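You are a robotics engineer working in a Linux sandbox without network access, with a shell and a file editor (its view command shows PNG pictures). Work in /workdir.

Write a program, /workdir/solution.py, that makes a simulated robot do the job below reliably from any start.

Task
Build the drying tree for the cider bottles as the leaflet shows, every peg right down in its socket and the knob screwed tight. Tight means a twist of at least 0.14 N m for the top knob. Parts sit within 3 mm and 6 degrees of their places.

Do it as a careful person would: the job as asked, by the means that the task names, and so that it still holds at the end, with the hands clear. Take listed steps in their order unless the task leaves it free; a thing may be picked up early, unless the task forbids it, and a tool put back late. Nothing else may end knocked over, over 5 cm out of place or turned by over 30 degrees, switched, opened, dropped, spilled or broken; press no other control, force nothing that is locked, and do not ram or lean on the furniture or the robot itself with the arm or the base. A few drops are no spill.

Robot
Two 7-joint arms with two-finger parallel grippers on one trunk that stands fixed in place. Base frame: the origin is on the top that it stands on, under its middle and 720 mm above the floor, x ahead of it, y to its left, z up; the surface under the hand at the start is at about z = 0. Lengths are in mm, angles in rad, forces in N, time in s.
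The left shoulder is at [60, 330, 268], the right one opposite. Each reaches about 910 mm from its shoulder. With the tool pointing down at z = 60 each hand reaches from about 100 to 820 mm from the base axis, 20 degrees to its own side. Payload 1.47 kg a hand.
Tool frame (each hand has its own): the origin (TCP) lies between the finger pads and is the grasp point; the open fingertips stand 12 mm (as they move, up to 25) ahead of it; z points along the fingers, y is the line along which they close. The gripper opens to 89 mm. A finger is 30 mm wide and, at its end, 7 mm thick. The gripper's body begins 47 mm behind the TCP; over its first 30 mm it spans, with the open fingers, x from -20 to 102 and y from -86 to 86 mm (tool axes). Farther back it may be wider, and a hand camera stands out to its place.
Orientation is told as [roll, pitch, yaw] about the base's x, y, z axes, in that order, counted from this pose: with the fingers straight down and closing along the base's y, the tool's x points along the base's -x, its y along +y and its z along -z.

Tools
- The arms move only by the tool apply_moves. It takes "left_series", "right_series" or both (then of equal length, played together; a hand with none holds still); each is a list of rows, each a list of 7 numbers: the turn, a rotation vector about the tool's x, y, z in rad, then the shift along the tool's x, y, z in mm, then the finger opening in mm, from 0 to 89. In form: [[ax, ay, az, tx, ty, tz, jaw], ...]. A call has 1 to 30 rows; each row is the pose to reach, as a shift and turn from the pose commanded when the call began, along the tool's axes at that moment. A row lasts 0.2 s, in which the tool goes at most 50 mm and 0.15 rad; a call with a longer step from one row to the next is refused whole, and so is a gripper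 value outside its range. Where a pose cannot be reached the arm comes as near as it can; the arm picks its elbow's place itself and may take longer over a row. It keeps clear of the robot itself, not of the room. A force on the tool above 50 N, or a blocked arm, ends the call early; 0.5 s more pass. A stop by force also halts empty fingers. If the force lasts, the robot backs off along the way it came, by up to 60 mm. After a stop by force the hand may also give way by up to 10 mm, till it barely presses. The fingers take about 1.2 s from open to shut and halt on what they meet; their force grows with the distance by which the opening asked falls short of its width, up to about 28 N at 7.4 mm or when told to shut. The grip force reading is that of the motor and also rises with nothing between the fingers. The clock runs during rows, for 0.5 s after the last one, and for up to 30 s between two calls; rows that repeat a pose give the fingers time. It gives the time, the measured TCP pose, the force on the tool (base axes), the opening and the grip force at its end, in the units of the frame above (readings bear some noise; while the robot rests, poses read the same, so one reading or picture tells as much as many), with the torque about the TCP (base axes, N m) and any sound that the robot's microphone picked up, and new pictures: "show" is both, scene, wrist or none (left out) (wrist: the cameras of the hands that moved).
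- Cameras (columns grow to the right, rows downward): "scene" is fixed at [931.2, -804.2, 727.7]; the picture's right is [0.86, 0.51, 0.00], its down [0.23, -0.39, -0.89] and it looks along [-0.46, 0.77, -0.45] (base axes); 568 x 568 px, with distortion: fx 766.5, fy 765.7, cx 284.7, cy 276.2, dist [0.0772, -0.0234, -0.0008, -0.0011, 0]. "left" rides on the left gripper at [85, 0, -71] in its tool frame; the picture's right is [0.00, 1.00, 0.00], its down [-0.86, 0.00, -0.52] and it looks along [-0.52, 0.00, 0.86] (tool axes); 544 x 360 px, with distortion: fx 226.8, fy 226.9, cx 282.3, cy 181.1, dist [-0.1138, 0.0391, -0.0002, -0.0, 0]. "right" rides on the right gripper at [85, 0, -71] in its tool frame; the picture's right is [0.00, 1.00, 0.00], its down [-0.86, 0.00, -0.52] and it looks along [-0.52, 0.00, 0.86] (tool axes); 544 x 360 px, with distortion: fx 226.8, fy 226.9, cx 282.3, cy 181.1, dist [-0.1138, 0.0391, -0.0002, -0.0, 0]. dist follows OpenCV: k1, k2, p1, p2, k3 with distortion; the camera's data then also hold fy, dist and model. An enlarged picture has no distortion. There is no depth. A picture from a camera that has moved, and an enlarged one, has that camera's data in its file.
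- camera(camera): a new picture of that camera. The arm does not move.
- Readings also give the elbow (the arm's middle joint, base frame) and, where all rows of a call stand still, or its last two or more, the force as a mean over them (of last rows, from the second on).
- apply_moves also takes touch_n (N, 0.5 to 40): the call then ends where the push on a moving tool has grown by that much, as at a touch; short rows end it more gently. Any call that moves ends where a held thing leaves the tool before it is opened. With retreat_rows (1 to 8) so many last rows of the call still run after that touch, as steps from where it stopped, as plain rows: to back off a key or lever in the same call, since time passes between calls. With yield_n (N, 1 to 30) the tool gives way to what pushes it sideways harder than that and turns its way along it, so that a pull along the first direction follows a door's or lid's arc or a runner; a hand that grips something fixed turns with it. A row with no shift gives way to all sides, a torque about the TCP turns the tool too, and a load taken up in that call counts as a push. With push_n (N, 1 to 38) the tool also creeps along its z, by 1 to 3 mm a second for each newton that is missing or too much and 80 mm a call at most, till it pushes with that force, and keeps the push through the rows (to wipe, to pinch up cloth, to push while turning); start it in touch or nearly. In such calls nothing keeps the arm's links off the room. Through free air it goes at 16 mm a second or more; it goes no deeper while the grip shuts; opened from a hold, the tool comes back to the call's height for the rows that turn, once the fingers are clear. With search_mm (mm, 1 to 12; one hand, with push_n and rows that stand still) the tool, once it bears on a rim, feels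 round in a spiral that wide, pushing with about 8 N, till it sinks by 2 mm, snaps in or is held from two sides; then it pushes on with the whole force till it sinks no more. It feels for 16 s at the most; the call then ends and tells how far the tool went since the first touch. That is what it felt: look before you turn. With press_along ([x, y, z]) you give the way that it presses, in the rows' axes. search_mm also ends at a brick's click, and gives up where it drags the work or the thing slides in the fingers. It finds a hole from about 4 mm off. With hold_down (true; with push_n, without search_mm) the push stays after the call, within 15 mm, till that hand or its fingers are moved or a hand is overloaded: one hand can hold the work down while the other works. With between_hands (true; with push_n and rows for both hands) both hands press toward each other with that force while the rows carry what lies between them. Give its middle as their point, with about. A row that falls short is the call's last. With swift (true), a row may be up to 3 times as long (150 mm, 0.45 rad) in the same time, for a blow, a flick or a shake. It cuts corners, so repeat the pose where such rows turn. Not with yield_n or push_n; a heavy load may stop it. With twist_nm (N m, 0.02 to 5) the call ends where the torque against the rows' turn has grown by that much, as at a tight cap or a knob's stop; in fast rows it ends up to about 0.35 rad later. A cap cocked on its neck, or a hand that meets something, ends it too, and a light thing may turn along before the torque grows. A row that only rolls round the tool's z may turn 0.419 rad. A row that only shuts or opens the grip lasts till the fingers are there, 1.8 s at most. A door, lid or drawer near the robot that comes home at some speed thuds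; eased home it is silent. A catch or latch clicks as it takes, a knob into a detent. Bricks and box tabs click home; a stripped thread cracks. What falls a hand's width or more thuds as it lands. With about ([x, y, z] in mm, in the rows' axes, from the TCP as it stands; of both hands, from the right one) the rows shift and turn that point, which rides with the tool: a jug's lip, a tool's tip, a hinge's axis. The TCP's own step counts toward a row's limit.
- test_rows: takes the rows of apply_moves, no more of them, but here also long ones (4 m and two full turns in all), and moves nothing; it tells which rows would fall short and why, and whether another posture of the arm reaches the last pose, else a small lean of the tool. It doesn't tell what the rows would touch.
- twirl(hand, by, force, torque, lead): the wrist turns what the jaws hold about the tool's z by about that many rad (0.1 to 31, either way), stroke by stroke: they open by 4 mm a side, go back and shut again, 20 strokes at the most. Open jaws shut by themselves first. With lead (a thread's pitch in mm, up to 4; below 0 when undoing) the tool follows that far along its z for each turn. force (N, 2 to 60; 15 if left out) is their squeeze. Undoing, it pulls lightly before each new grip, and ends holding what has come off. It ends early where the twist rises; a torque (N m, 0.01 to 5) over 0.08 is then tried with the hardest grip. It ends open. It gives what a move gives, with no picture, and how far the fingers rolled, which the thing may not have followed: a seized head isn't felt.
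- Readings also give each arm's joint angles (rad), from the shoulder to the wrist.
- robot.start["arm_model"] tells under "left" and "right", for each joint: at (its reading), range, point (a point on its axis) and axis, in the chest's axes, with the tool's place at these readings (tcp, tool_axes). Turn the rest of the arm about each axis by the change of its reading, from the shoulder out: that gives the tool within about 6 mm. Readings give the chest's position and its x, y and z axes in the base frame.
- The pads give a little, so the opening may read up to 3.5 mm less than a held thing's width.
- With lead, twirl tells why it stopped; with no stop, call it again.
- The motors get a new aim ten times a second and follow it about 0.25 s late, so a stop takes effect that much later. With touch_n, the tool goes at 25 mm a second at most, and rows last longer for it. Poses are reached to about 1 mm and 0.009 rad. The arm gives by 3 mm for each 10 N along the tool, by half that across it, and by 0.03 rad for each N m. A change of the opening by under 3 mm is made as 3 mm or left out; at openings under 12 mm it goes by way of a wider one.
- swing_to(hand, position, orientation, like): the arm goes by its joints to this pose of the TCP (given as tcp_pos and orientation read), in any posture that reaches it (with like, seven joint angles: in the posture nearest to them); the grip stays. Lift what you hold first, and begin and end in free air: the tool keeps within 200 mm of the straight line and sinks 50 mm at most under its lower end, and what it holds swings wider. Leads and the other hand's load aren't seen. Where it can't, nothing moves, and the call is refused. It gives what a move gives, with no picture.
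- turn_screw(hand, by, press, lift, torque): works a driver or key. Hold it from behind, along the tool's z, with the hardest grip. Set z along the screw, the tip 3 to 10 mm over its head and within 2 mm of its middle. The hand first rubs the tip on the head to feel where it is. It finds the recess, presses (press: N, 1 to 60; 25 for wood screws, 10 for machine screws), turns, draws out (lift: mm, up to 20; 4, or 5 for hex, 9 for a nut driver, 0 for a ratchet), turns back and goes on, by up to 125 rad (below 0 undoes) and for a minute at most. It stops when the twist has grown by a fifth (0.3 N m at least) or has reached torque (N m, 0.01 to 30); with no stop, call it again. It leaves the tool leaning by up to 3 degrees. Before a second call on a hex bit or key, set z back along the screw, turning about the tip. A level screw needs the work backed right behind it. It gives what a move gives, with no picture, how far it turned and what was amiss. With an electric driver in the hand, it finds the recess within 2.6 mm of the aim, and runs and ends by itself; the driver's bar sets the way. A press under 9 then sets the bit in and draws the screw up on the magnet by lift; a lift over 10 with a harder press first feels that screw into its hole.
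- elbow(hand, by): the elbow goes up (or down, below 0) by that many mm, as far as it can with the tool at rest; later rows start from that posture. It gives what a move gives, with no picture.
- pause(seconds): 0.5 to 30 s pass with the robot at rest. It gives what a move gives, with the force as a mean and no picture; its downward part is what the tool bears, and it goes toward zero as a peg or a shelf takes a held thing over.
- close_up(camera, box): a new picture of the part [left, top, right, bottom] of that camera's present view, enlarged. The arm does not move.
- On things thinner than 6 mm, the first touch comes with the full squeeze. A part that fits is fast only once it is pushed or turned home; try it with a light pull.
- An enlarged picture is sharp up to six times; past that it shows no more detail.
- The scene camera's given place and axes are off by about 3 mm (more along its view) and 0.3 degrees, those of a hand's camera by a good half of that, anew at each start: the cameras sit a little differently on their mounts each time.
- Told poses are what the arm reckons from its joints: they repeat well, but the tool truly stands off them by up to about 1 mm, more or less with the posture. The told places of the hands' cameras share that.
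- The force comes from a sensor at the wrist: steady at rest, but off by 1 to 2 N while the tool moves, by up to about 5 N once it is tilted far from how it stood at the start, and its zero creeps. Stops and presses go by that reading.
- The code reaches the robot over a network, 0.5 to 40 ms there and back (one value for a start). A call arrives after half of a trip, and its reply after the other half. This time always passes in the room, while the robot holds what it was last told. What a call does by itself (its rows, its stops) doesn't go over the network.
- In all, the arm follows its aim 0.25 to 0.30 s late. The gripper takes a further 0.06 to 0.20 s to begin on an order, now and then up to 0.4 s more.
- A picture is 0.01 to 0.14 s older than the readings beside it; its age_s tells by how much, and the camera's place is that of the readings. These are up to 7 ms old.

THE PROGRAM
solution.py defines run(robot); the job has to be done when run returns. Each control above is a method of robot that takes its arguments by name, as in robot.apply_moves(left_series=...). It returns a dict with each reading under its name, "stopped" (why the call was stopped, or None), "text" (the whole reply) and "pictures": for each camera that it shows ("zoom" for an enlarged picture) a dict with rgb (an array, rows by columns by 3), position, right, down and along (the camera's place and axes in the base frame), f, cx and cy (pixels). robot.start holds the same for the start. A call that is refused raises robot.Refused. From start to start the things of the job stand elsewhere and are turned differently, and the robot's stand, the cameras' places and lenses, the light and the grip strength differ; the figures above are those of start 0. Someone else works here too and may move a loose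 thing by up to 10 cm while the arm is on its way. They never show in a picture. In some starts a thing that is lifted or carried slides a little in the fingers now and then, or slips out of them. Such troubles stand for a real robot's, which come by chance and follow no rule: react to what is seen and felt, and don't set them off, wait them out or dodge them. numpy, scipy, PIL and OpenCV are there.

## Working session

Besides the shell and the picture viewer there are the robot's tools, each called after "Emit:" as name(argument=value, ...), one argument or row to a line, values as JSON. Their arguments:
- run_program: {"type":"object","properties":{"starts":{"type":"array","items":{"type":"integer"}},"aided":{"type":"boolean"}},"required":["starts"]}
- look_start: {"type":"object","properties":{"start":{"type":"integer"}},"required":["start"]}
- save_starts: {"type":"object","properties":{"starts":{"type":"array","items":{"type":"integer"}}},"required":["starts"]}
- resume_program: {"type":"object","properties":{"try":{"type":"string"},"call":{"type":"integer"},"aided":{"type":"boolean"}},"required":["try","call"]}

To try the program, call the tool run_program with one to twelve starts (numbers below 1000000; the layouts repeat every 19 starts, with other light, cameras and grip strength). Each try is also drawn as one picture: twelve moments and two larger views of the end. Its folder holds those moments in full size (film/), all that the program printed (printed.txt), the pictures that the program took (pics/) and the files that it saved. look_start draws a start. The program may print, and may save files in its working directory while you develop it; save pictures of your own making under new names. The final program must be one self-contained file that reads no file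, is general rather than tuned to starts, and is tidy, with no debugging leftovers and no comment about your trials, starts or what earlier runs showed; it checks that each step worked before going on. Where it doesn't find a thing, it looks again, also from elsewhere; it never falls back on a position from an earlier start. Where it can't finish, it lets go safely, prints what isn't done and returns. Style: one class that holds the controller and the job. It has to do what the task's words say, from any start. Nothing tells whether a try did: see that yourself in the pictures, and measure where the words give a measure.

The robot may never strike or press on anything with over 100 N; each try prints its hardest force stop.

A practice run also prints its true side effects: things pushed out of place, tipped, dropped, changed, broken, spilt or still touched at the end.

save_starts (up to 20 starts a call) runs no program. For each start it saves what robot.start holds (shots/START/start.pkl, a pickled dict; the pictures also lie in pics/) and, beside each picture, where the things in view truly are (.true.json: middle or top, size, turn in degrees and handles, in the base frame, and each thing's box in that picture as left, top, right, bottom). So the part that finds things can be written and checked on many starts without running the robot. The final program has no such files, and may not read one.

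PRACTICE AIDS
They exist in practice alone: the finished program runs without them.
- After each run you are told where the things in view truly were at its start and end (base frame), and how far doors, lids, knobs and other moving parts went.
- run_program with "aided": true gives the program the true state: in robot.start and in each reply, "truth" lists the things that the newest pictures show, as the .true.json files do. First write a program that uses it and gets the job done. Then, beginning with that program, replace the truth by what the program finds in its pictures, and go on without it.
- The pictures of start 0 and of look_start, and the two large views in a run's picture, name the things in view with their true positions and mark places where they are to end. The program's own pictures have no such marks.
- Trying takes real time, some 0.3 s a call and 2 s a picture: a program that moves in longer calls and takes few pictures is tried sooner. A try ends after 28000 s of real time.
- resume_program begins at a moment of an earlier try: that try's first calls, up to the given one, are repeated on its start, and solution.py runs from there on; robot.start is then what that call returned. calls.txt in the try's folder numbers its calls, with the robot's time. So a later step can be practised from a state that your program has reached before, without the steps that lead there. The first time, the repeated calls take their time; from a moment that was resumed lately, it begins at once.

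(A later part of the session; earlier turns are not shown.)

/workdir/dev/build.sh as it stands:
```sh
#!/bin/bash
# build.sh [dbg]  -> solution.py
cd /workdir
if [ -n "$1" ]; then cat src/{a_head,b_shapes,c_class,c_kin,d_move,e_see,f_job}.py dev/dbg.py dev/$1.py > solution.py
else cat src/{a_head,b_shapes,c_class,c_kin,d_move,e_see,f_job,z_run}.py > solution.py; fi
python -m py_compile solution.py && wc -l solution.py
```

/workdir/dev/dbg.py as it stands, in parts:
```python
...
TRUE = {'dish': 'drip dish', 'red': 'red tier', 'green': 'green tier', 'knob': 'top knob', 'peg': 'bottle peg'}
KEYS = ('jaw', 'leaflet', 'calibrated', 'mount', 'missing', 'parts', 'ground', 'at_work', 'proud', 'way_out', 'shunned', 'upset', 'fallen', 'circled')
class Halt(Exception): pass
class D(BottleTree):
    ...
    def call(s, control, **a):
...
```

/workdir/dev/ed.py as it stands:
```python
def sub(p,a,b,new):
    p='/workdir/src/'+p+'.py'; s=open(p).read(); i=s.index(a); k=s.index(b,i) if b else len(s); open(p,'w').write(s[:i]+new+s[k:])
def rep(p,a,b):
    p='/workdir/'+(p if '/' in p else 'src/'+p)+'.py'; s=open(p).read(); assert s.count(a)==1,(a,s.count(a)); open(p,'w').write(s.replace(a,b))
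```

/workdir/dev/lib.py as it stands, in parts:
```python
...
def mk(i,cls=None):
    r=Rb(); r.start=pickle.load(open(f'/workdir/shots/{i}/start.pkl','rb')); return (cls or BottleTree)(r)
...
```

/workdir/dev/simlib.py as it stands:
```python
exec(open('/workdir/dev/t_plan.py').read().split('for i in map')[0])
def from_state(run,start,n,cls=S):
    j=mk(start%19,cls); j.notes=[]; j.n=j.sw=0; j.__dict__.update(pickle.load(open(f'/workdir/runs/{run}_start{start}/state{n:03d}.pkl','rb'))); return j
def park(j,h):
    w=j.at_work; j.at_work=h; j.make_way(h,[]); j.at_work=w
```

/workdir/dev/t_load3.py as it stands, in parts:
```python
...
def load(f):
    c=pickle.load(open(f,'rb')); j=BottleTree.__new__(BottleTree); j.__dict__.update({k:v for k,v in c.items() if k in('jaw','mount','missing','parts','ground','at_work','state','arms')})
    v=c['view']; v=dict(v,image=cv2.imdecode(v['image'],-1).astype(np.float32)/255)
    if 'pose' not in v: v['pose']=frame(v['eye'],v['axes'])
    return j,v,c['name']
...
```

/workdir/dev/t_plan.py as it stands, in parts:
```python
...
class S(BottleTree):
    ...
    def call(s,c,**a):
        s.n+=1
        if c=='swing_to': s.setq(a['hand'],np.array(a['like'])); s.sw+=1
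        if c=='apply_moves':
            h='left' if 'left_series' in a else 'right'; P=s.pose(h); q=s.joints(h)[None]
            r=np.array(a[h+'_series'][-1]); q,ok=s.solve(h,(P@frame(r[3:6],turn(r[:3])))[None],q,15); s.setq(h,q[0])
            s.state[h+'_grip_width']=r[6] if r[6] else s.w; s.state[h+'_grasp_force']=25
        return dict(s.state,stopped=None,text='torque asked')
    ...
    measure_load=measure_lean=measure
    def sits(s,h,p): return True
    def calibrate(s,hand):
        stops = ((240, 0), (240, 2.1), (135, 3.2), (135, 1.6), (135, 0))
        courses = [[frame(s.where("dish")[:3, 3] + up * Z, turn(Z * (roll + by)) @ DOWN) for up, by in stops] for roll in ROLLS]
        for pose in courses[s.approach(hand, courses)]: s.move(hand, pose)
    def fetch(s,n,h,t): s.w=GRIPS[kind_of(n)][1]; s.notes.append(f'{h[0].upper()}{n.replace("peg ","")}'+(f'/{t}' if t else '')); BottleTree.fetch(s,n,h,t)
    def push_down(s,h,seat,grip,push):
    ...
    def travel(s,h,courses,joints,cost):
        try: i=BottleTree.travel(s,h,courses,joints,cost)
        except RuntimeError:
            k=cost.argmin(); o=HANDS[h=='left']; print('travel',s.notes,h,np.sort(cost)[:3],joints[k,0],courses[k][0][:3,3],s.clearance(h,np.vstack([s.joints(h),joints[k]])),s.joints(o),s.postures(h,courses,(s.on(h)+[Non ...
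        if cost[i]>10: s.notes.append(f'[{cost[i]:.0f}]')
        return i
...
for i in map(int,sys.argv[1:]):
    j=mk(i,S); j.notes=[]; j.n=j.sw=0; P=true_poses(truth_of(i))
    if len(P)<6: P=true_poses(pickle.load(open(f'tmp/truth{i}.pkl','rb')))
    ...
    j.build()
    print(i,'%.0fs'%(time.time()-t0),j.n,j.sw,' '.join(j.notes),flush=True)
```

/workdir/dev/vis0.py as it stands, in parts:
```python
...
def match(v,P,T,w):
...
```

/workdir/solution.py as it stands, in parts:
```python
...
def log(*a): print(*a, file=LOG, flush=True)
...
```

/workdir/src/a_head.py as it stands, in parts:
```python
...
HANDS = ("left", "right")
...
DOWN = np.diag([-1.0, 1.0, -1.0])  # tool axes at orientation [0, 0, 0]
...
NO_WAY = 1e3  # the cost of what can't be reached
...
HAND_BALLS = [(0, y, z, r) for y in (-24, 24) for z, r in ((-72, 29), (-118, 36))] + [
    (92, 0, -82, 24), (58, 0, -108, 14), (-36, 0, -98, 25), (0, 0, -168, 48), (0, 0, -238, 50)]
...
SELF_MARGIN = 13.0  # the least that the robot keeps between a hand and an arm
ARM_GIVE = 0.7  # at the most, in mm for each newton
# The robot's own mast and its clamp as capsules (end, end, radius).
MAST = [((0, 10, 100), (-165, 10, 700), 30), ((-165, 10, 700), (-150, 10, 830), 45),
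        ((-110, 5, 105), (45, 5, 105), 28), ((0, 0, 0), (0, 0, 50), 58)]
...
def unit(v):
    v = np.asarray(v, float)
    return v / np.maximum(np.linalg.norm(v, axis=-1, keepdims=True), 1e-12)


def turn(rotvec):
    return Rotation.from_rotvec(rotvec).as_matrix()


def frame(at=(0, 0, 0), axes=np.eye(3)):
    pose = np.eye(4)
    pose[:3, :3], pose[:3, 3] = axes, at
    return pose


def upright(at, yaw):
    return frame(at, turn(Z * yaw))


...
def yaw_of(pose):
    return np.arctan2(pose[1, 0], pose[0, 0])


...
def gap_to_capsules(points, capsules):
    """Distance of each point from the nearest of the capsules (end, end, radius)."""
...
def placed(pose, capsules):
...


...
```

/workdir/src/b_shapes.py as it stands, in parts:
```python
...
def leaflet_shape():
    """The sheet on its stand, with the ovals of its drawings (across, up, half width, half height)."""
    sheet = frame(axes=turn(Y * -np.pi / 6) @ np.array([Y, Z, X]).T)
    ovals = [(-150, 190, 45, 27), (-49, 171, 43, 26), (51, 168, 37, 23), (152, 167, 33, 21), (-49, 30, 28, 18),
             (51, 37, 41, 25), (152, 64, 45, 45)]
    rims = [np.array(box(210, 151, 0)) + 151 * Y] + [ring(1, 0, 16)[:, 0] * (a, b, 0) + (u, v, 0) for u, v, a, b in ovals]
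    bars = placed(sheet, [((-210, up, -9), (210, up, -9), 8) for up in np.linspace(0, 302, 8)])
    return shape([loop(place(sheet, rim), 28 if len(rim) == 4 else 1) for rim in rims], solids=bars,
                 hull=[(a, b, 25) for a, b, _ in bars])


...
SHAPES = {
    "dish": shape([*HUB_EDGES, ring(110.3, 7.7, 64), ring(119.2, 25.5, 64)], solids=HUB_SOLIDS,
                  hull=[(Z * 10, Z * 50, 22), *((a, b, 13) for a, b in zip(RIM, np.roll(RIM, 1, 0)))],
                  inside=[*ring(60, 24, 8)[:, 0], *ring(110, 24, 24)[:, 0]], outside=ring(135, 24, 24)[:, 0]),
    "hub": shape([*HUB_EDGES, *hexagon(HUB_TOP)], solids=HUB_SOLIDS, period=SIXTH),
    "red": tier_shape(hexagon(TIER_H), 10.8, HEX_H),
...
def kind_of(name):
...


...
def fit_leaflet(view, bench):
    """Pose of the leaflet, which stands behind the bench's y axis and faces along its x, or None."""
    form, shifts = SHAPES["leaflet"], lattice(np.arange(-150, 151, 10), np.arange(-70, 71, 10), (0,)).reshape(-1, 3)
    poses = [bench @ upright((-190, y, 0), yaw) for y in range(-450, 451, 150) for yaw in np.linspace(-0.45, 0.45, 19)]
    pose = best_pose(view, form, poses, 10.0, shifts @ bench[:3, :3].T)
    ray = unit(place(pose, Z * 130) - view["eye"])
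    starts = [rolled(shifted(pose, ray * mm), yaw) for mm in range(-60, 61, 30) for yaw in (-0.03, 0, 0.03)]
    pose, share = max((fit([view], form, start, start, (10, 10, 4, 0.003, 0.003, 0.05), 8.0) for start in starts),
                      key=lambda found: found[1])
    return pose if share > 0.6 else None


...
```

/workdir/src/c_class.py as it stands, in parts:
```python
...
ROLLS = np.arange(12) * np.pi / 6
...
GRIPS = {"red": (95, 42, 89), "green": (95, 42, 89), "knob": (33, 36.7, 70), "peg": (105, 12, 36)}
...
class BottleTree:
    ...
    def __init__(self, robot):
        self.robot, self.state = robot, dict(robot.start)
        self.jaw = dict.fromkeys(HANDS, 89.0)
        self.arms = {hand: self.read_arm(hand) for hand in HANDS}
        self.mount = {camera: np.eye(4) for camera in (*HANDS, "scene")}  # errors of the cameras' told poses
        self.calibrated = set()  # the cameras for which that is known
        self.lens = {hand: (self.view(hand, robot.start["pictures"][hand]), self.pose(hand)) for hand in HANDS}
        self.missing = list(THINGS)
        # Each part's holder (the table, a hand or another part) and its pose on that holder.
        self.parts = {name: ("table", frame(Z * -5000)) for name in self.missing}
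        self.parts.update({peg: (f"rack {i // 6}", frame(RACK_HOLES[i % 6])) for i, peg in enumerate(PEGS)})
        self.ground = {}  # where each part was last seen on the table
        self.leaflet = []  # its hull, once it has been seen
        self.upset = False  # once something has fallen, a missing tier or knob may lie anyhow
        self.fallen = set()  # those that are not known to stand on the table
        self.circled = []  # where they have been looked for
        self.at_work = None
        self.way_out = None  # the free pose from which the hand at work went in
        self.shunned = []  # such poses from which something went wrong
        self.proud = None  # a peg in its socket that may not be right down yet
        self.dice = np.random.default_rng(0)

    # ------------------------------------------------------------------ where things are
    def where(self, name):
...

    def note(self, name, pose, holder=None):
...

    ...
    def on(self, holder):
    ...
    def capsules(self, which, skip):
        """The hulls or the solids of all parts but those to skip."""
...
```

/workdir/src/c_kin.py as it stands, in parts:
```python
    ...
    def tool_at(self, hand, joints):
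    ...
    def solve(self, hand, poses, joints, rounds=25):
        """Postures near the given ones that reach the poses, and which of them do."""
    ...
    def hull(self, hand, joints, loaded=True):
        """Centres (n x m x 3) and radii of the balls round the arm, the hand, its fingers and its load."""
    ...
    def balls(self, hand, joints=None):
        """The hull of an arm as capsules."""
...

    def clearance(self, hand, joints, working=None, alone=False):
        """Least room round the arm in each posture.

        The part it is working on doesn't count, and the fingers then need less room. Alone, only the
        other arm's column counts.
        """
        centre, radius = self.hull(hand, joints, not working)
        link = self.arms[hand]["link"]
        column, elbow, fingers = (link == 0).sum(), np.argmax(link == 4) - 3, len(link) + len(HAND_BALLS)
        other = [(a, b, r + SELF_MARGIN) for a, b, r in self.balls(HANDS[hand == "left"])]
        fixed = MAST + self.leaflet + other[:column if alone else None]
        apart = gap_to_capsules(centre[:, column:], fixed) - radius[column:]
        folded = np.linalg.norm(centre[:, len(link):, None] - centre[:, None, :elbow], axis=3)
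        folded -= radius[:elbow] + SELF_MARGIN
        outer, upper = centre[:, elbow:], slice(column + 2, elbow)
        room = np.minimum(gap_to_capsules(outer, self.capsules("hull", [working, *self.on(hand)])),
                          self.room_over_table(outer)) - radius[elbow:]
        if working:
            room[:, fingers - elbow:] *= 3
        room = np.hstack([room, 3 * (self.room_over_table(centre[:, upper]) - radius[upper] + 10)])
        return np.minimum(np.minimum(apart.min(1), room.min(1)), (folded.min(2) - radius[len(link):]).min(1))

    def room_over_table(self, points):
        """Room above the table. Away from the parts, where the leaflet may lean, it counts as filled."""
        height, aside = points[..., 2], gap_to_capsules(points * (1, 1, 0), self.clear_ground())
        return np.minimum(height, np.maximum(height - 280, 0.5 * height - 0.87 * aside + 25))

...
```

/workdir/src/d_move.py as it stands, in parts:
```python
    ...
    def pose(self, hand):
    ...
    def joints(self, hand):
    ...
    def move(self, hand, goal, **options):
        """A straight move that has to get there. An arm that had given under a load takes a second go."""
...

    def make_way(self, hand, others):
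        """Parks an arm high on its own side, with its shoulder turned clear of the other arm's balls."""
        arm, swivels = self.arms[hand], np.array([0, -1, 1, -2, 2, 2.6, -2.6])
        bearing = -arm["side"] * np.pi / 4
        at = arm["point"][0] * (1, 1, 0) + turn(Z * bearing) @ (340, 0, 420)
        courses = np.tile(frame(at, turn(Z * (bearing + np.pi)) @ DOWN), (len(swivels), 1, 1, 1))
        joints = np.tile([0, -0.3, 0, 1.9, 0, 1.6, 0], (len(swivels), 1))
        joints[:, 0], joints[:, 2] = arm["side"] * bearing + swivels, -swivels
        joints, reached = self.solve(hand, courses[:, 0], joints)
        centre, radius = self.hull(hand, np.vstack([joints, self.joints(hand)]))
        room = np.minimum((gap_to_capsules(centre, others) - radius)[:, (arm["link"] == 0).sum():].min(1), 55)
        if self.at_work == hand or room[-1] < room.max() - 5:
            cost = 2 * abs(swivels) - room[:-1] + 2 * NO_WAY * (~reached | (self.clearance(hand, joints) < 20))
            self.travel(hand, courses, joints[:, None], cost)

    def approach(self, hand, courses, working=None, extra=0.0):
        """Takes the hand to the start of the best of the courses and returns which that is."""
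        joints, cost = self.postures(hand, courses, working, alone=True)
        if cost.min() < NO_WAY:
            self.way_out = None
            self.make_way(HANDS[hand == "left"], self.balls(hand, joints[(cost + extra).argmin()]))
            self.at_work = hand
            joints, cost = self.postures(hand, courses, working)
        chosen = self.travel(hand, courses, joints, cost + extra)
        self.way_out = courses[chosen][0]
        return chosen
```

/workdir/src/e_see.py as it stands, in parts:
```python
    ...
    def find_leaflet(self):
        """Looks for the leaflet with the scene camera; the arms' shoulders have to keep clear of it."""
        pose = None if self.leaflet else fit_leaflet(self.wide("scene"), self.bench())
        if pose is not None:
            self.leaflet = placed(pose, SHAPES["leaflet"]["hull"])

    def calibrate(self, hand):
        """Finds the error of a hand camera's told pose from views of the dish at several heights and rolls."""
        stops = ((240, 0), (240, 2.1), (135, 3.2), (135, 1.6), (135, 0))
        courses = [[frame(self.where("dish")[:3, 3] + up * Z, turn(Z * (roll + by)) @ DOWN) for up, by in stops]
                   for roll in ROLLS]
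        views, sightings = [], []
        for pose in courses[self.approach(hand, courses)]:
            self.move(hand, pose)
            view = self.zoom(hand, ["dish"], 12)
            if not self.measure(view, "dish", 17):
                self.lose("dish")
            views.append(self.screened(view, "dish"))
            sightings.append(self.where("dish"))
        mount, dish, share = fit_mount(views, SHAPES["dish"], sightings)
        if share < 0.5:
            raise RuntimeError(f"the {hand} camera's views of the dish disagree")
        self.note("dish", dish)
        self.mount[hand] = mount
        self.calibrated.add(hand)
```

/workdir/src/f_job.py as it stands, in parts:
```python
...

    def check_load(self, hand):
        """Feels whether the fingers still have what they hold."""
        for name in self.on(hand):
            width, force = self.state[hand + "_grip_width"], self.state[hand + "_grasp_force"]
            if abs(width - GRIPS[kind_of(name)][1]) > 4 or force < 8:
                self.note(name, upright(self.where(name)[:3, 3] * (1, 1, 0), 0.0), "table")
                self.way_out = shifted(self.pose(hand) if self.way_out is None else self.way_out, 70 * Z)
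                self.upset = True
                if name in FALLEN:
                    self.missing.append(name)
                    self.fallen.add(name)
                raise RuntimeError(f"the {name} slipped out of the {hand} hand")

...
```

```bash
cd /workdir && exec 2>&1; python - <<'EOF'
exec(open('dev/ed.py').read())
rep('b_shapes',"sheet = frame(axes=turn(Y * -np.pi / 6) @ np.array([Y, Z, X]).T)","sheet = frame(Z * 4, turn(Y * -np.pi / 6) @ np.array([Y, Z, X]).T)")
rep('b_shapes',"    return pose if share > 0.6 else None","    return upright((*pose[:2, 3], 0), yaw_of(pose)) if share > 0.6 else None")
rep('dev/t_plan',"    def sits(s,h,p): return True\n","    def sits(s,h,p): return True\n    def find_leaflet(s): p=pickle.load(open(f'/workdir/tmp/leaf{s.layout}.pkl','rb')); s.leaflet=placed(upright((*p[:2,3],0),yaw_of(p)),SHAPES['leaflet']['hull'])\n")
rep('dev/t_plan',"j=mk(i,S); j.notes=[]; j.n=j.sw=0;","j=mk(i,S); j.layout=i; j.near=99; j.notes=[]; j.n=j.sw=0;")
rep('dev/t_plan',"        if c=='swing_to': s.setq","        if c=='swing_to':\n            h=a['hand']; C,r=s.hull(h,np.linspace(s.joints(h),a['like'],12)); s.near=min(getattr(s,'near',99),(gap_to_capsules(C,s.leaflet)-r)[:,6:].min())\n        if c=='swing_to': s.setq")
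rep('dev/t_plan',"j.n,j.sw,' '","j.n,j.sw,'leaf %.0f'%j.near,' '")
EOF
export OMP_NUM_THREADS=1; (python dev/t_plan.py 0 16 6 2 4 10 12 14 18 > tmp/p0.txt 2>&1 &  python dev/t_plan.py 13 11 8 17 1 3 5 7 9 15 > tmp/p1.txt 2>&1; wait) ; cat tmp/p0.txt tmp/p1.txt | cut -c1-260
```

```text
travel ['Rred', 'R7/-0.6', 'p-0.6', 'L11/-0.3', 'p-0.3', 'L8', 'L0', 'L2', 'L1', 'Lgreen', 'Lknob', 'R5/0.3'] right [1002.38 1004.81 1006.34] [ 1.35  0.76  0.27  0.7  -0.45  1.87 -0.97] [207.23 292.13 328.56] [ 46.03  16.64 -18.87  27.94] [ 0.11 -0.55 -0.59  1
Setback: the right arm finds no free way
travel ['Rred', 'R7/-0.6', 'p-0.6', 'L11/-0.3', 'p-0.3', 'L8', 'L0', 'L2', 'L1', 'Lgreen', 'Lknob', 'R5/0.3', 'R3/0.3'] right [1002.38 1004.81 1006.34] [ 1.35  0.76  0.27  0.7  -0.45  1.87 -0.97] [207.23 292.13 328.56] [ 65.42  16.64 -18.94  27.94] [ 0.11 -0.5
Setback: the right arm finds no free way
The tree is built.
0 61s 396 100 leaf 23 Rred R7/-0.6 p-0.6 L11/-0.3 p-0.3 L8 L0 L2 L1 Lgreen Lknob R5/0.3 R3/0.3 L6/-0.6 p0.6 L9 R4 L10
The tree is built.
16 56s 397 101 leaf 45 Lred R2 L10 R1 L6 L9 L8 Lgreen Lknob R5 R3 L11 R4 L7 L0
The tree is built.
6 60s 390 94 leaf 65 Lred L9 R5 L6 L2 L11 L0 Lgreen Lknob R3 L8 R4 L10 L1 L7
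The tree is built.
2 52s 396 100 leaf 39 Lred L9 R4 L2 L7 L3 L1 Lgreen Lknob L10/-0.3 p-0.3 R5 L11 L0 L8 L6
The tree is built.
4 61s 394 98 leaf 64 Lred R5/0.3 p0.3 L11 R1 L7 L4 L10 Lgreen Lknob L2/0.3 p0.3 L8 L0 R3 L9 L6
The tree is built.
10 63s 407 100 leaf 51 Lred L10/0.3 p0.3 R2 L6 R5 L7 L0 Lgreen Lknob/0.3 Lknob L9/0.3 L1 R3 L11 R4 L8
The tree is built.
12 64s 395 99 leaf 51 Lred R3 L0 L9 L6 R5 L1 Lgreen Lknob L10/0.3 p0.3 R4 L7 L2 L11 L8
The tree is built.
14 63s 414 107 leaf 56 Lred R0 L11 R4 L6 R3 L10 Lgreen Lknob/0.3 Lknob L2/-0.3 p0.3 L9 R1 L8 R5 L7
The tree is built.
18 52s 396 100 leaf 52 Lred L10/0.3 p0.3 L0/0.3 L6 L3 L8 L1 Lgreen Lknob R4 L7/0.3 p0.3 R5 L2 L11 L9
travel [] left [1026.14 1026.15 1026.16] [ 0.55 -1.07 -0.25  2.75 -0.22  1.45 -0.07] [257. 291. 240.] [ 9.23 -1.46 27.08 28.05 25.54 10.78] [ 0.72  0.3   0.08  1.55 -0.02  1.29 -2.34] 1026.1388006090874
Setback: the left arm finds no free way
travel [] left [1026.14 1026.15 1026.16] [ 0.55 -1.07 -0.25  2.75 -0.22  1.45 -0.07] [257. 291. 240.] [ 9.23 -1.46 27.08 28.05 25.54 10.78] [ 0.72  0.3   0.08  1.55 -0.02  1.29 -2.34] 1026.1388006090874
Setback: the left arm finds no free way
travel [] left [1026.14 1026.15 1026.16] [ 0.55 -1.07 -0.25  2.75 -0.22  1.45 -0.07] [257. 291. 240.] [ 9.23 -1.46 27.08 28.05 25.54 10.78] [ 0.72  0.3   0.08  1.55 -0.02  1.29 -2.34] 1026.1388006090874
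Setback: the left arm finds no free way
travel [] left [1026.14 1026.15 1026.16] [ 0.55 -1.07 -0.25  2.75 -0.22  1.45 -0.07] [257. 291. 240.] [ 9.23 -1.46 27.08 28.05 25.54 10.78] [ 0.72  0.3   0.08  1.55 -0.02  1.29 -2.34] 1026.1388006090874
Setback: the left arm finds no free way
travel [] left [1026.14 1026.15 1026.16] [ 0.55 -1.07 -0.25  2.75 -0.22  1.45 -0.07] [257. 291. 240.] [ 9.23 -1.46 27.08 28.05 25.54 10.78] [ 0.72  0.3   0.08  1.55 -0.02  1.29 -2.34] 1026.1388006090874
Setback: the left arm finds no free way
travel [] left [1026.14 1026.15 1026.16] [ 0.55 -1.07 -0.25  2.75 -0.22  1.45 -0.07] [257. 291. 240.] [ 9.23 -1.46 27.08 28.05 25.54 10.78] [ 0.72  0.3   0.08  1.55 -0.02  1.29 -2.34] 1026.1388006090874
Setback: the left arm finds no free way
travel [] left [1026.14 1026.15 1026.16] [ 0.55 -1.07 -0.25  2.75 -0.22  1.45 -0.07] [257. 291. 240.] [ 9.23 -1.46 27.08 28.05 25.54 10.78] [ 0.72  0.3   0.08  1.55 -0.02  1.29 -2.34] 1026.1388006090874
Setback: the left arm finds no free way
travel [] left [1026.14 1026.15 1026.16] [ 0.55 -1.07 -0.25  2.75 -0.22  1.45 -0.07] [257. 291. 240.] [ 9.23 -1.46 27.08 28.05 25.54 10.78] [ 0.72  0.3   0.08  1.55 -0.02  1.29 -2.34] 1026.1388006090874
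Setback: the left arm finds no free way
Not done: finding the parts, the red tier, the red tier's pegs, the green tier, the knob, the green tier's pegs, centring the tiers, parking the hands
13 1s 0 0 leaf 99 
The tree is built.
11 61s 393 97 leaf 79 Lred R4 L10 L7 L0 L9 L6 Lgreen Lknob L3/-0.3 p-0.3 R5 L1 L11 L2 L8
The tree is built.
8 58s 396 100 leaf 63 Lred L2 L9 R4 L6 L1 L0 Lgreen Lknob R3 L10 R5 L8 L7 L11
The tree is built.
17 60s 397 101 leaf 43 Lred L1/0.3 R4 L10 L7 L2 L6 Lgreen Lknob L9/0.3 L11 R5 L0 L3 L8
The tree is built.
1 65s 417 110 leaf 31 Lred L0 p-0.3 R4 L11 L9 L6 L2 Lgreen Lknob/0.3 Lknob R3 L1 R5 L10 L7 L8
The tree is built.
3 60s 392 96 leaf 53 Lred R4 L7 R1 [12] L10 L9 L0 Lgreen Lknob R3/0.3 p0.3 L11 R5 L8 R2 L6
The tree is built.
5 64s 402 95 leaf 65 Lred L10/0.3 p0.3 R3 L0 L8 L6 L7 Lgreen Lknob/0.3 Lknob R4 L1 R5 L9 L11 L2
The tree is built.
7 52s 386 90 leaf 26 Lred L7 R5 L9 L2 L10 L8 Lgreen Lknob L1/-0.3 p-0.3 R4 L11 L3 L0 L6
The tree is built.
9 64s 405 98 leaf 73 Lred R3 L10 L7 L0 L2 L8 Lgreen Lknob/0.3 Lknob R4 R5 L11 L1 L9 L6
The tree is built.
15 65s 397 90 leaf 81 Lred L6 R5 L10 L9 L1 L8 Lgreen Lknob/0.3 Lknob L2/-0.3 p-0.3 R4 L7 L11 L0 L3
```

```bash
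cd /workdir && exec 2>&1; cat > dev/t_park.py <<'EOF'
exec(open('/workdir/dev/simlib.py').read())
for lay in (0,13):
    j=mk(lay,S); j.layout=lay; j.find_leaflet(); hand='left'; arm=j.arms[hand]
    print('start',j.joints(hand),j.clearance(hand,j.joints(hand)))
    swivels=np.array([0,-.5,.5,-1,1,-1.5,1.5,-2,2,2.6,-2.6]); bearing=-arm['side']*np.pi/4
    at=arm["point"][0]*(1,1,0)+turn(Z*bearing)@(340,0,420)
    courses=np.tile(frame(at,turn(Z*(bearing+np.pi))@DOWN),(len(swivels),1,1,1))
    joints=np.tile([0,-0.3,0,1.9,0,1.6,0],(len(swivels),1)); joints[:,0],joints[:,2]=arm["side"]*bearing+swivels,-swivels
    joints,reached=j.solve(hand,courses[:,0],joints); C,r=j.hull(hand,joints); g=(gap_to_capsules(C,j.leaflet)-r)[:,6:]
    for s,q,ok,c,gg,cc in zip(swivels,joints,reached,j.clearance(hand,joints),g,C): print(s,q,ok,'%.0f'%c,'leaf %.0f'%gg.min(),gg.argmin(),'bulge',cc[6,:2])
EOF
OMP_NUM_THREADS=1 python dev/t_park.py; head -1 tmp/p0.txt
```

```text
start [-0.96 -0.49  0.27  2.12  0.13  1.5   2.41] [60.98]
0.0 [-0.79 -0.41  0.    1.89  0.    1.66 -0.  ] True 69 leaf 69 0 bulge [102.2  287.51]
-0.5 [-1.29 -0.45  0.36  1.89  0.15  1.68 -0.17] True 55 leaf 55 0 bulge [117.48 313.52]
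0.5 [-0.28 -0.45 -0.36  1.89 -0.15  1.68  0.17] True 74 leaf 74 0 bulge [ 76.2  272.22]
-1.0 [-1.68 -0.55  0.59  1.88  0.3   1.72 -0.33] True 40 leaf 40 0 bulge [119.39 336.62]
1.0 [ 0.11 -0.55 -0.59  1.88 -0.3   1.72  0.33] True 70 leaf 70 0 bulge [ 53.12 270.29]
-1.5 [-1.78 -0.58  0.64  1.87  0.34  1.74 -0.37] True 36 leaf 36 0 bulge [118.51 342.13]
1.5 [ 0.2  -0.58 -0.64  1.87 -0.34  1.74  0.37] True 68 leaf 68 0 bulge [ 47.59 271.17]
-2.0 [-2.77  0.65  2.43  1.86 -0.42  1.78  0.46] True -12 leaf -12 0 bulge [ 81.32 385.92]
2.0 [ 1.2   0.65 -2.43  1.87  0.42  1.78 -0.46] True 30 leaf 30 0 bulge [  3.77 308.37]
2.6 [ 1.65  0.49 -2.66  1.88  0.22  1.7  -0.24] True 5 leaf 5 0 bulge [ -0.03 334.79]
-2.6 [-3.02  0.55  2.55  1.88 -0.3   1.73  0.33] True -24 leaf -24 0 bulge [ 66.75 389.52]
start [-1.56 -0.27  0.01  2.1   0.    1.31  1.59] [9.06]
0.0 [-0.79 -0.41  0.    1.89  0.    1.66 -0.  ] True 100 leaf 100 0 bulge [102.21 287.81]
-0.5 [-1.29 -0.45  0.36  1.89  0.15  1.68 -0.17] True 97 leaf 97 0 bulge [117.48 313.82]
0.5 [-0.28 -0.45 -0.36  1.89 -0.15  1.68  0.17] True 90 leaf 90 2 bulge [ 76.2  272.52]
-1.0 [-1.68 -0.55  0.59  1.88  0.3   1.72 -0.33] True 90 leaf 90 0 bulge [119.4 336.9]
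1.0 [ 0.11 -0.55 -0.59  1.88 -0.3   1.72  0.33] True 69 leaf 69 2 bulge [ 53.1 270.6]
-1.5 [-1.78 -0.58  0.64  1.87  0.34  1.74 -0.37] True 87 leaf 87 0 bulge [118.52 342.42]
1.5 [ 0.2  -0.58 -0.64  1.87 -0.34  1.74  0.37] True 63 leaf 63 2 bulge [ 47.59 271.47]
-2.0 [-2.77  0.65  2.43  1.86 -0.42  1.78  0.46] True 41 leaf 41 1 bulge [ 81.33 386.22]
2.0 [ 1.2   0.65 -2.43  1.87  0.42  1.78 -0.46] True 25 leaf 25 0 bulge [  3.77 308.69]
2.6 [ 1.65  0.49 -2.66  1.88  0.22  1.7  -0.24] True 3 leaf 3 0 bulge [ -0.04 335.08]
-2.6 [-3.02  0.55  2.55  1.88 -0.3   1.73  0.33] True 35 leaf 35 0 bulge [ 66.74 389.82]
travel ['Rred', 'R7/-0.6', 'p-0.6', 'L11/-0.3', 'p-0.3', 'L8', 'L0', 'L2', 'L1', 'Lgreen', 'Lknob', 'R5/0.3'] right [1002.38 1004.81 1006.34] [ 1.35  0.76  0.27  0.7  -0.45  1.87 -0.97] [207.23 292.13 328.56] [ 46.03  16.64 -18.87  27.94] [ 0.11 -0.55 -0.59  1.88 -0.3   1.72  0.33] 1.3876701332012422
```

```bash
cd /workdir && exec 2>&1; python - <<'EOF'
exec(open('dev/ed.py').read())
sub('c_kin','    def clearance(self','    def room_over_table','''    def parking(self, hand):
        """Postures of an arm that is parked high on its own side, with its shoulder turned in several ways."""
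        arm, swivels = self.arms[hand], np.array([0, -1, 1, -2, 2, 2.6, -2.6])
        bearing = -arm["side"] * np.pi / 4
        pose = frame(arm["point"][0] * (1, 1, 0) + turn(Z * bearing) @ (340, 0, 420), turn(Z * (bearing + np.pi)) @ DOWN)
        joints = np.tile([0, -0.3, 0, 1.9, 0, 1.6, 0], (len(swivels), 1))
        joints[:, 0], joints[:, 2] = arm["side"] * bearing + swivels, -swivels
        joints, reached = self.solve(hand, np.tile(pose, (len(swivels), 1, 1)), joints)
        centre, radius = self.hull(hand, joints, False)
        room = (gap_to_capsules(centre, MAST + self.leaflet) - radius)[:, COLUMN:].min(1)
        return joints[reached & (room >= min(20, room.max()))]

    def clearance(self, hand, joints, working=None, alone=False):
        """Least room round the arm in each posture.

        The part it is working on doesn't count, and the fingers then need less room. Alone, the other
        arm is taken to be parked in the way that suits best.
        """
        centre, radius = self.hull(hand, joints, not working)
        other = HANDS[hand == "left"]

        def room_from(capsules, first):
            return (gap_to_capsules(centre[:, first:], capsules) - radius[first:]).min(1)

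        arms = [self.balls(other, park)[:FOREARM] for park in self.parks[other]] if alone else [self.balls(other)]
        apart = np.max([room_from(arm, COLUMN) for arm in arms], 0) - SELF_MARGIN
        folded = np.linalg.norm(centre[:, HAND:, None] - centre[:, None, :ELBOW], axis=3) - radius[:ELBOW]
        folded = (folded.min(2) - radius[HAND:]).min(1) - SELF_MARGIN
        above = self.room_over_table(centre) - radius
        room = gap_to_capsules(centre[:, ELBOW:], self.capsules("hull", [working, *self.on(hand)])) - radius[ELBOW:]
        room = np.minimum(room, above[:, ELBOW:])
        if working:
            room[:, HAND + len(HAND_BALLS) - ELBOW:] *= 3
        return np.min([apart, folded, room.min(1), 3 * (above[:, UPPER_ARM:ELBOW].min(1) + 10),
                       room_from(MAST + self.leaflet, COLUMN)], 0)

''')
rep('a_head','''# The robot's own mast''','''COLUMN, UPPER_ARM, ELBOW, FOREARM, HAND = 6, 8, 11, 14, 21  # where an arm's column ends and its parts begin, in balls
# The robot's own mast''')
sub('d_move','    def make_way(self','    def approach(','''    def make_way(self, hand, others):
        """Parks an arm, with its shoulder turned clear of the other arm's balls."""
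        parks = self.parks[hand]
        centre, radius = self.hull(hand, np.vstack([parks, self.joints(hand)]))
        room = np.minimum((gap_to_capsules(centre, others) - radius)[:, COLUMN:].min(1), 55)
        if self.at_work == hand or room[-1] < room.max() - 5:
            cost = 2 * abs(parks[:, 2]) - room[:-1] + 2 * NO_WAY * (self.clearance(hand, parks) < 20)
            self.travel(hand, self.tool_at(hand, parks)[:, None], parks[:, None], cost)

''')
rep('c_class','''        self.dice = np.random.default_rng(0)
''','''        self.parks = {hand: self.parking(hand) for hand in HANDS}
        self.dice = np.random.default_rng(0)
''')
rep('e_see','''            self.leaflet = placed(pose, SHAPES["leaflet"]["hull"])
''','''            self.leaflet = placed(pose, SHAPES["leaflet"]["hull"])
            self.parks = {hand: self.parking(hand) for hand in HANDS}
''')
sub('e_see','    def calibrate(self','        views, sightings = [], []','''    def round_dish(self, hand):
        """Goes to the first of some poses over the dish, at several heights and rolls, and returns them."""
        stops, dish = ((240, 0), (240, 2.1), (135, 3.2), (135, 1.6), (135, 0)), self.where("dish")[:3, 3]
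        outward, offsets = unit((dish - self.arms[hand]["point"][0]) * (1, 1, 0)), (0, 40, 80, -60)
        courses = [[frame(dish + offset * outward + up * Z, turn(Z * (roll + by)) @ DOWN) for up, by in stops]
                   for offset in offsets for roll in ROLLS]
        return courses[self.approach(hand, courses, extra=np.repeat(np.abs(offsets), len(ROLLS)) / 15)]

    def calibrate(self, hand):
        """Finds the error of a hand camera's told pose from several views of the dish."""
''')
rep('e_see',"for pose in courses[self.approach(hand, courses)]:","for pose in self.round_dish(hand):")
s=open('dev/t_plan.py').read(); a=s.index('        stops = '); b=s.index('    def fetch')
s=s[:a]+"        for pose in s.round_dish(hand): s.move(hand,pose)\n        s.calibrated.add(hand)\n"+s[b:]
s=s.replace("SHAPES['leaflet']['hull'])\n","SHAPES['leaflet']['hull']); s.parks={h:s.parking(h) for h in HANDS}\n")
open('dev/t_plan.py','w').write(s)
rep('dev/dbg',"KEYS = ('jaw', 'leaflet',","KEYS = ('jaw', 'parks', 'leaflet',")
EOF
export OMP_NUM_THREADS=1; (python dev/t_plan.py 0 > tmp/p0.txt 2>&1 &  python dev/t_plan.py 13 > tmp/p1.txt 2>&1; wait) ; cat tmp/p0.txt tmp/p1.txt | cut -c1-300
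```

```text
The tree is built.
0 78s 388 92 leaf 23 Rred R6/-0.6 p-0.6 L11/-0.3 p-0.3 L8 L1 L2 L3 Lgreen Lknob L7/-0.6 p-0.6 L9 R4 L10 L5 L0
The tree is built.
13 84s 404 97 leaf 23 Rred L6/-0.8 [13] p-0.8 R2 L8 L11 L9 L0 Lgreen Lknob/-0.3 Lknob R5/-0.3 p-0.6 L7/-0.3 p-0.3 R4 L10 L3 L1
```

```bash
cd /workdir && exec 2>&1; python - <<'EOF'
import re,glob
for f in sorted(glob.glob('runs/02[2389]_*/log.txt')+glob.glob('runs/030_*/log.txt')):
    L=[l for l in open(f) if re.match(r'  \d+ [\d.]+ (apply|swing)',l)]; P=[]
    for l in L:
        m=re.search(r' w (\S+) (\S+)',l); P.append((l.split()[0],l.split()[2],l.split()[3],float(m[1]),float(m[2])))
    for k in range(1,len(P)-1):
        if P[k-1][4]>20 and P[k][2]==P[k-1][2] and P[k][4]<19 and P[k][3]<P[k-1][3]+3: print(f[5:-8],P[k-1][3:],P[k],P[k+1][3:])
EOF
```

```text
023_start27 (12.0, 27.5) ('174', 'apply', 'l', 12.0, 0.2) (12.0, 27.8)
023_start28 (42.0, 27.4) ('16', 'apply', 'l', 38.8, 1.0) (5.6, 1.7)
028_start109 (42.0, 27.1) ('54', 'apply', 'l', 22.0, 1.7) (46.4, 0.1)
030_start133 (12.2, 27.8) ('307', 'apply', 'l', 12.2, 10.8) (12.2, 28.0)
```

```bash
cd /workdir && exec 2>&1; python - <<'EOF'
exec(open('dev/ed.py').read())
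sub('f_job','    def check_load(self','                self.note(name, upright(self.where(name)','''    def feels(self, hand, name):
        width, force = self.state[hand + "_grip_width"], self.state[hand + "_grasp_force"]
        return abs(width - GRIPS[kind_of(name)][1]) < 4 and force > 8

    def check_load(self, hand):
        """Feels whether the fingers still have what they hold. A grip that seems weak is felt a second time."""
        for name in self.on(hand):
            if not self.feels(hand, name):
                self.call("pause", seconds=0.6)
            if not self.feels(hand, name):
''')
EOF
sed -n 1,32p src/f_job.py; dev/build.sh dropy
```

```text
    # ------------------------------------------------------------------ handling parts

    def lose(self, name):
        self.missing.append(self.lowest(name))
        raise RuntimeError(f"the {name} is not where it was")

    def feels(self, hand, name):
        width, force = self.state[hand + "_grip_width"], self.state[hand + "_grasp_force"]
        return abs(width - GRIPS[kind_of(name)][1]) < 4 and force > 8

    def check_load(self, hand):
        """Feels whether the fingers still have what they hold. A grip that seems weak is felt a second time."""
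        for name in self.on(hand):
            if not self.feels(hand, name):
                self.call("pause", seconds=0.6)
            if not self.feels(hand, name):
                self.note(name, upright(self.where(name)[:3, 3] * (1, 1, 0), 0.0), "table")
                self.way_out = shifted(self.pose(hand) if self.way_out is None else self.way_out, 70 * Z)
                self.upset = True
                if name in FALLEN:
                    self.missing.append(name)
                    self.fallen.add(name)
                raise RuntimeError(f"the {name} slipped out of the {hand} hand")

    def holding(self, names):
        """The hand that holds one of these parts, and which; or None twice."""
        return next(((self.parts[name][0], name) for name in names if self.parts[name][0] in HANDS), (None, None))

    def pick_courses(self, name, pose, tilt):
        return [[ahead(pose, up) @ grip_on(name, tilt, roll) for up in (85, 0, 140)] for roll in ROLLS]

1713 solution.py
```

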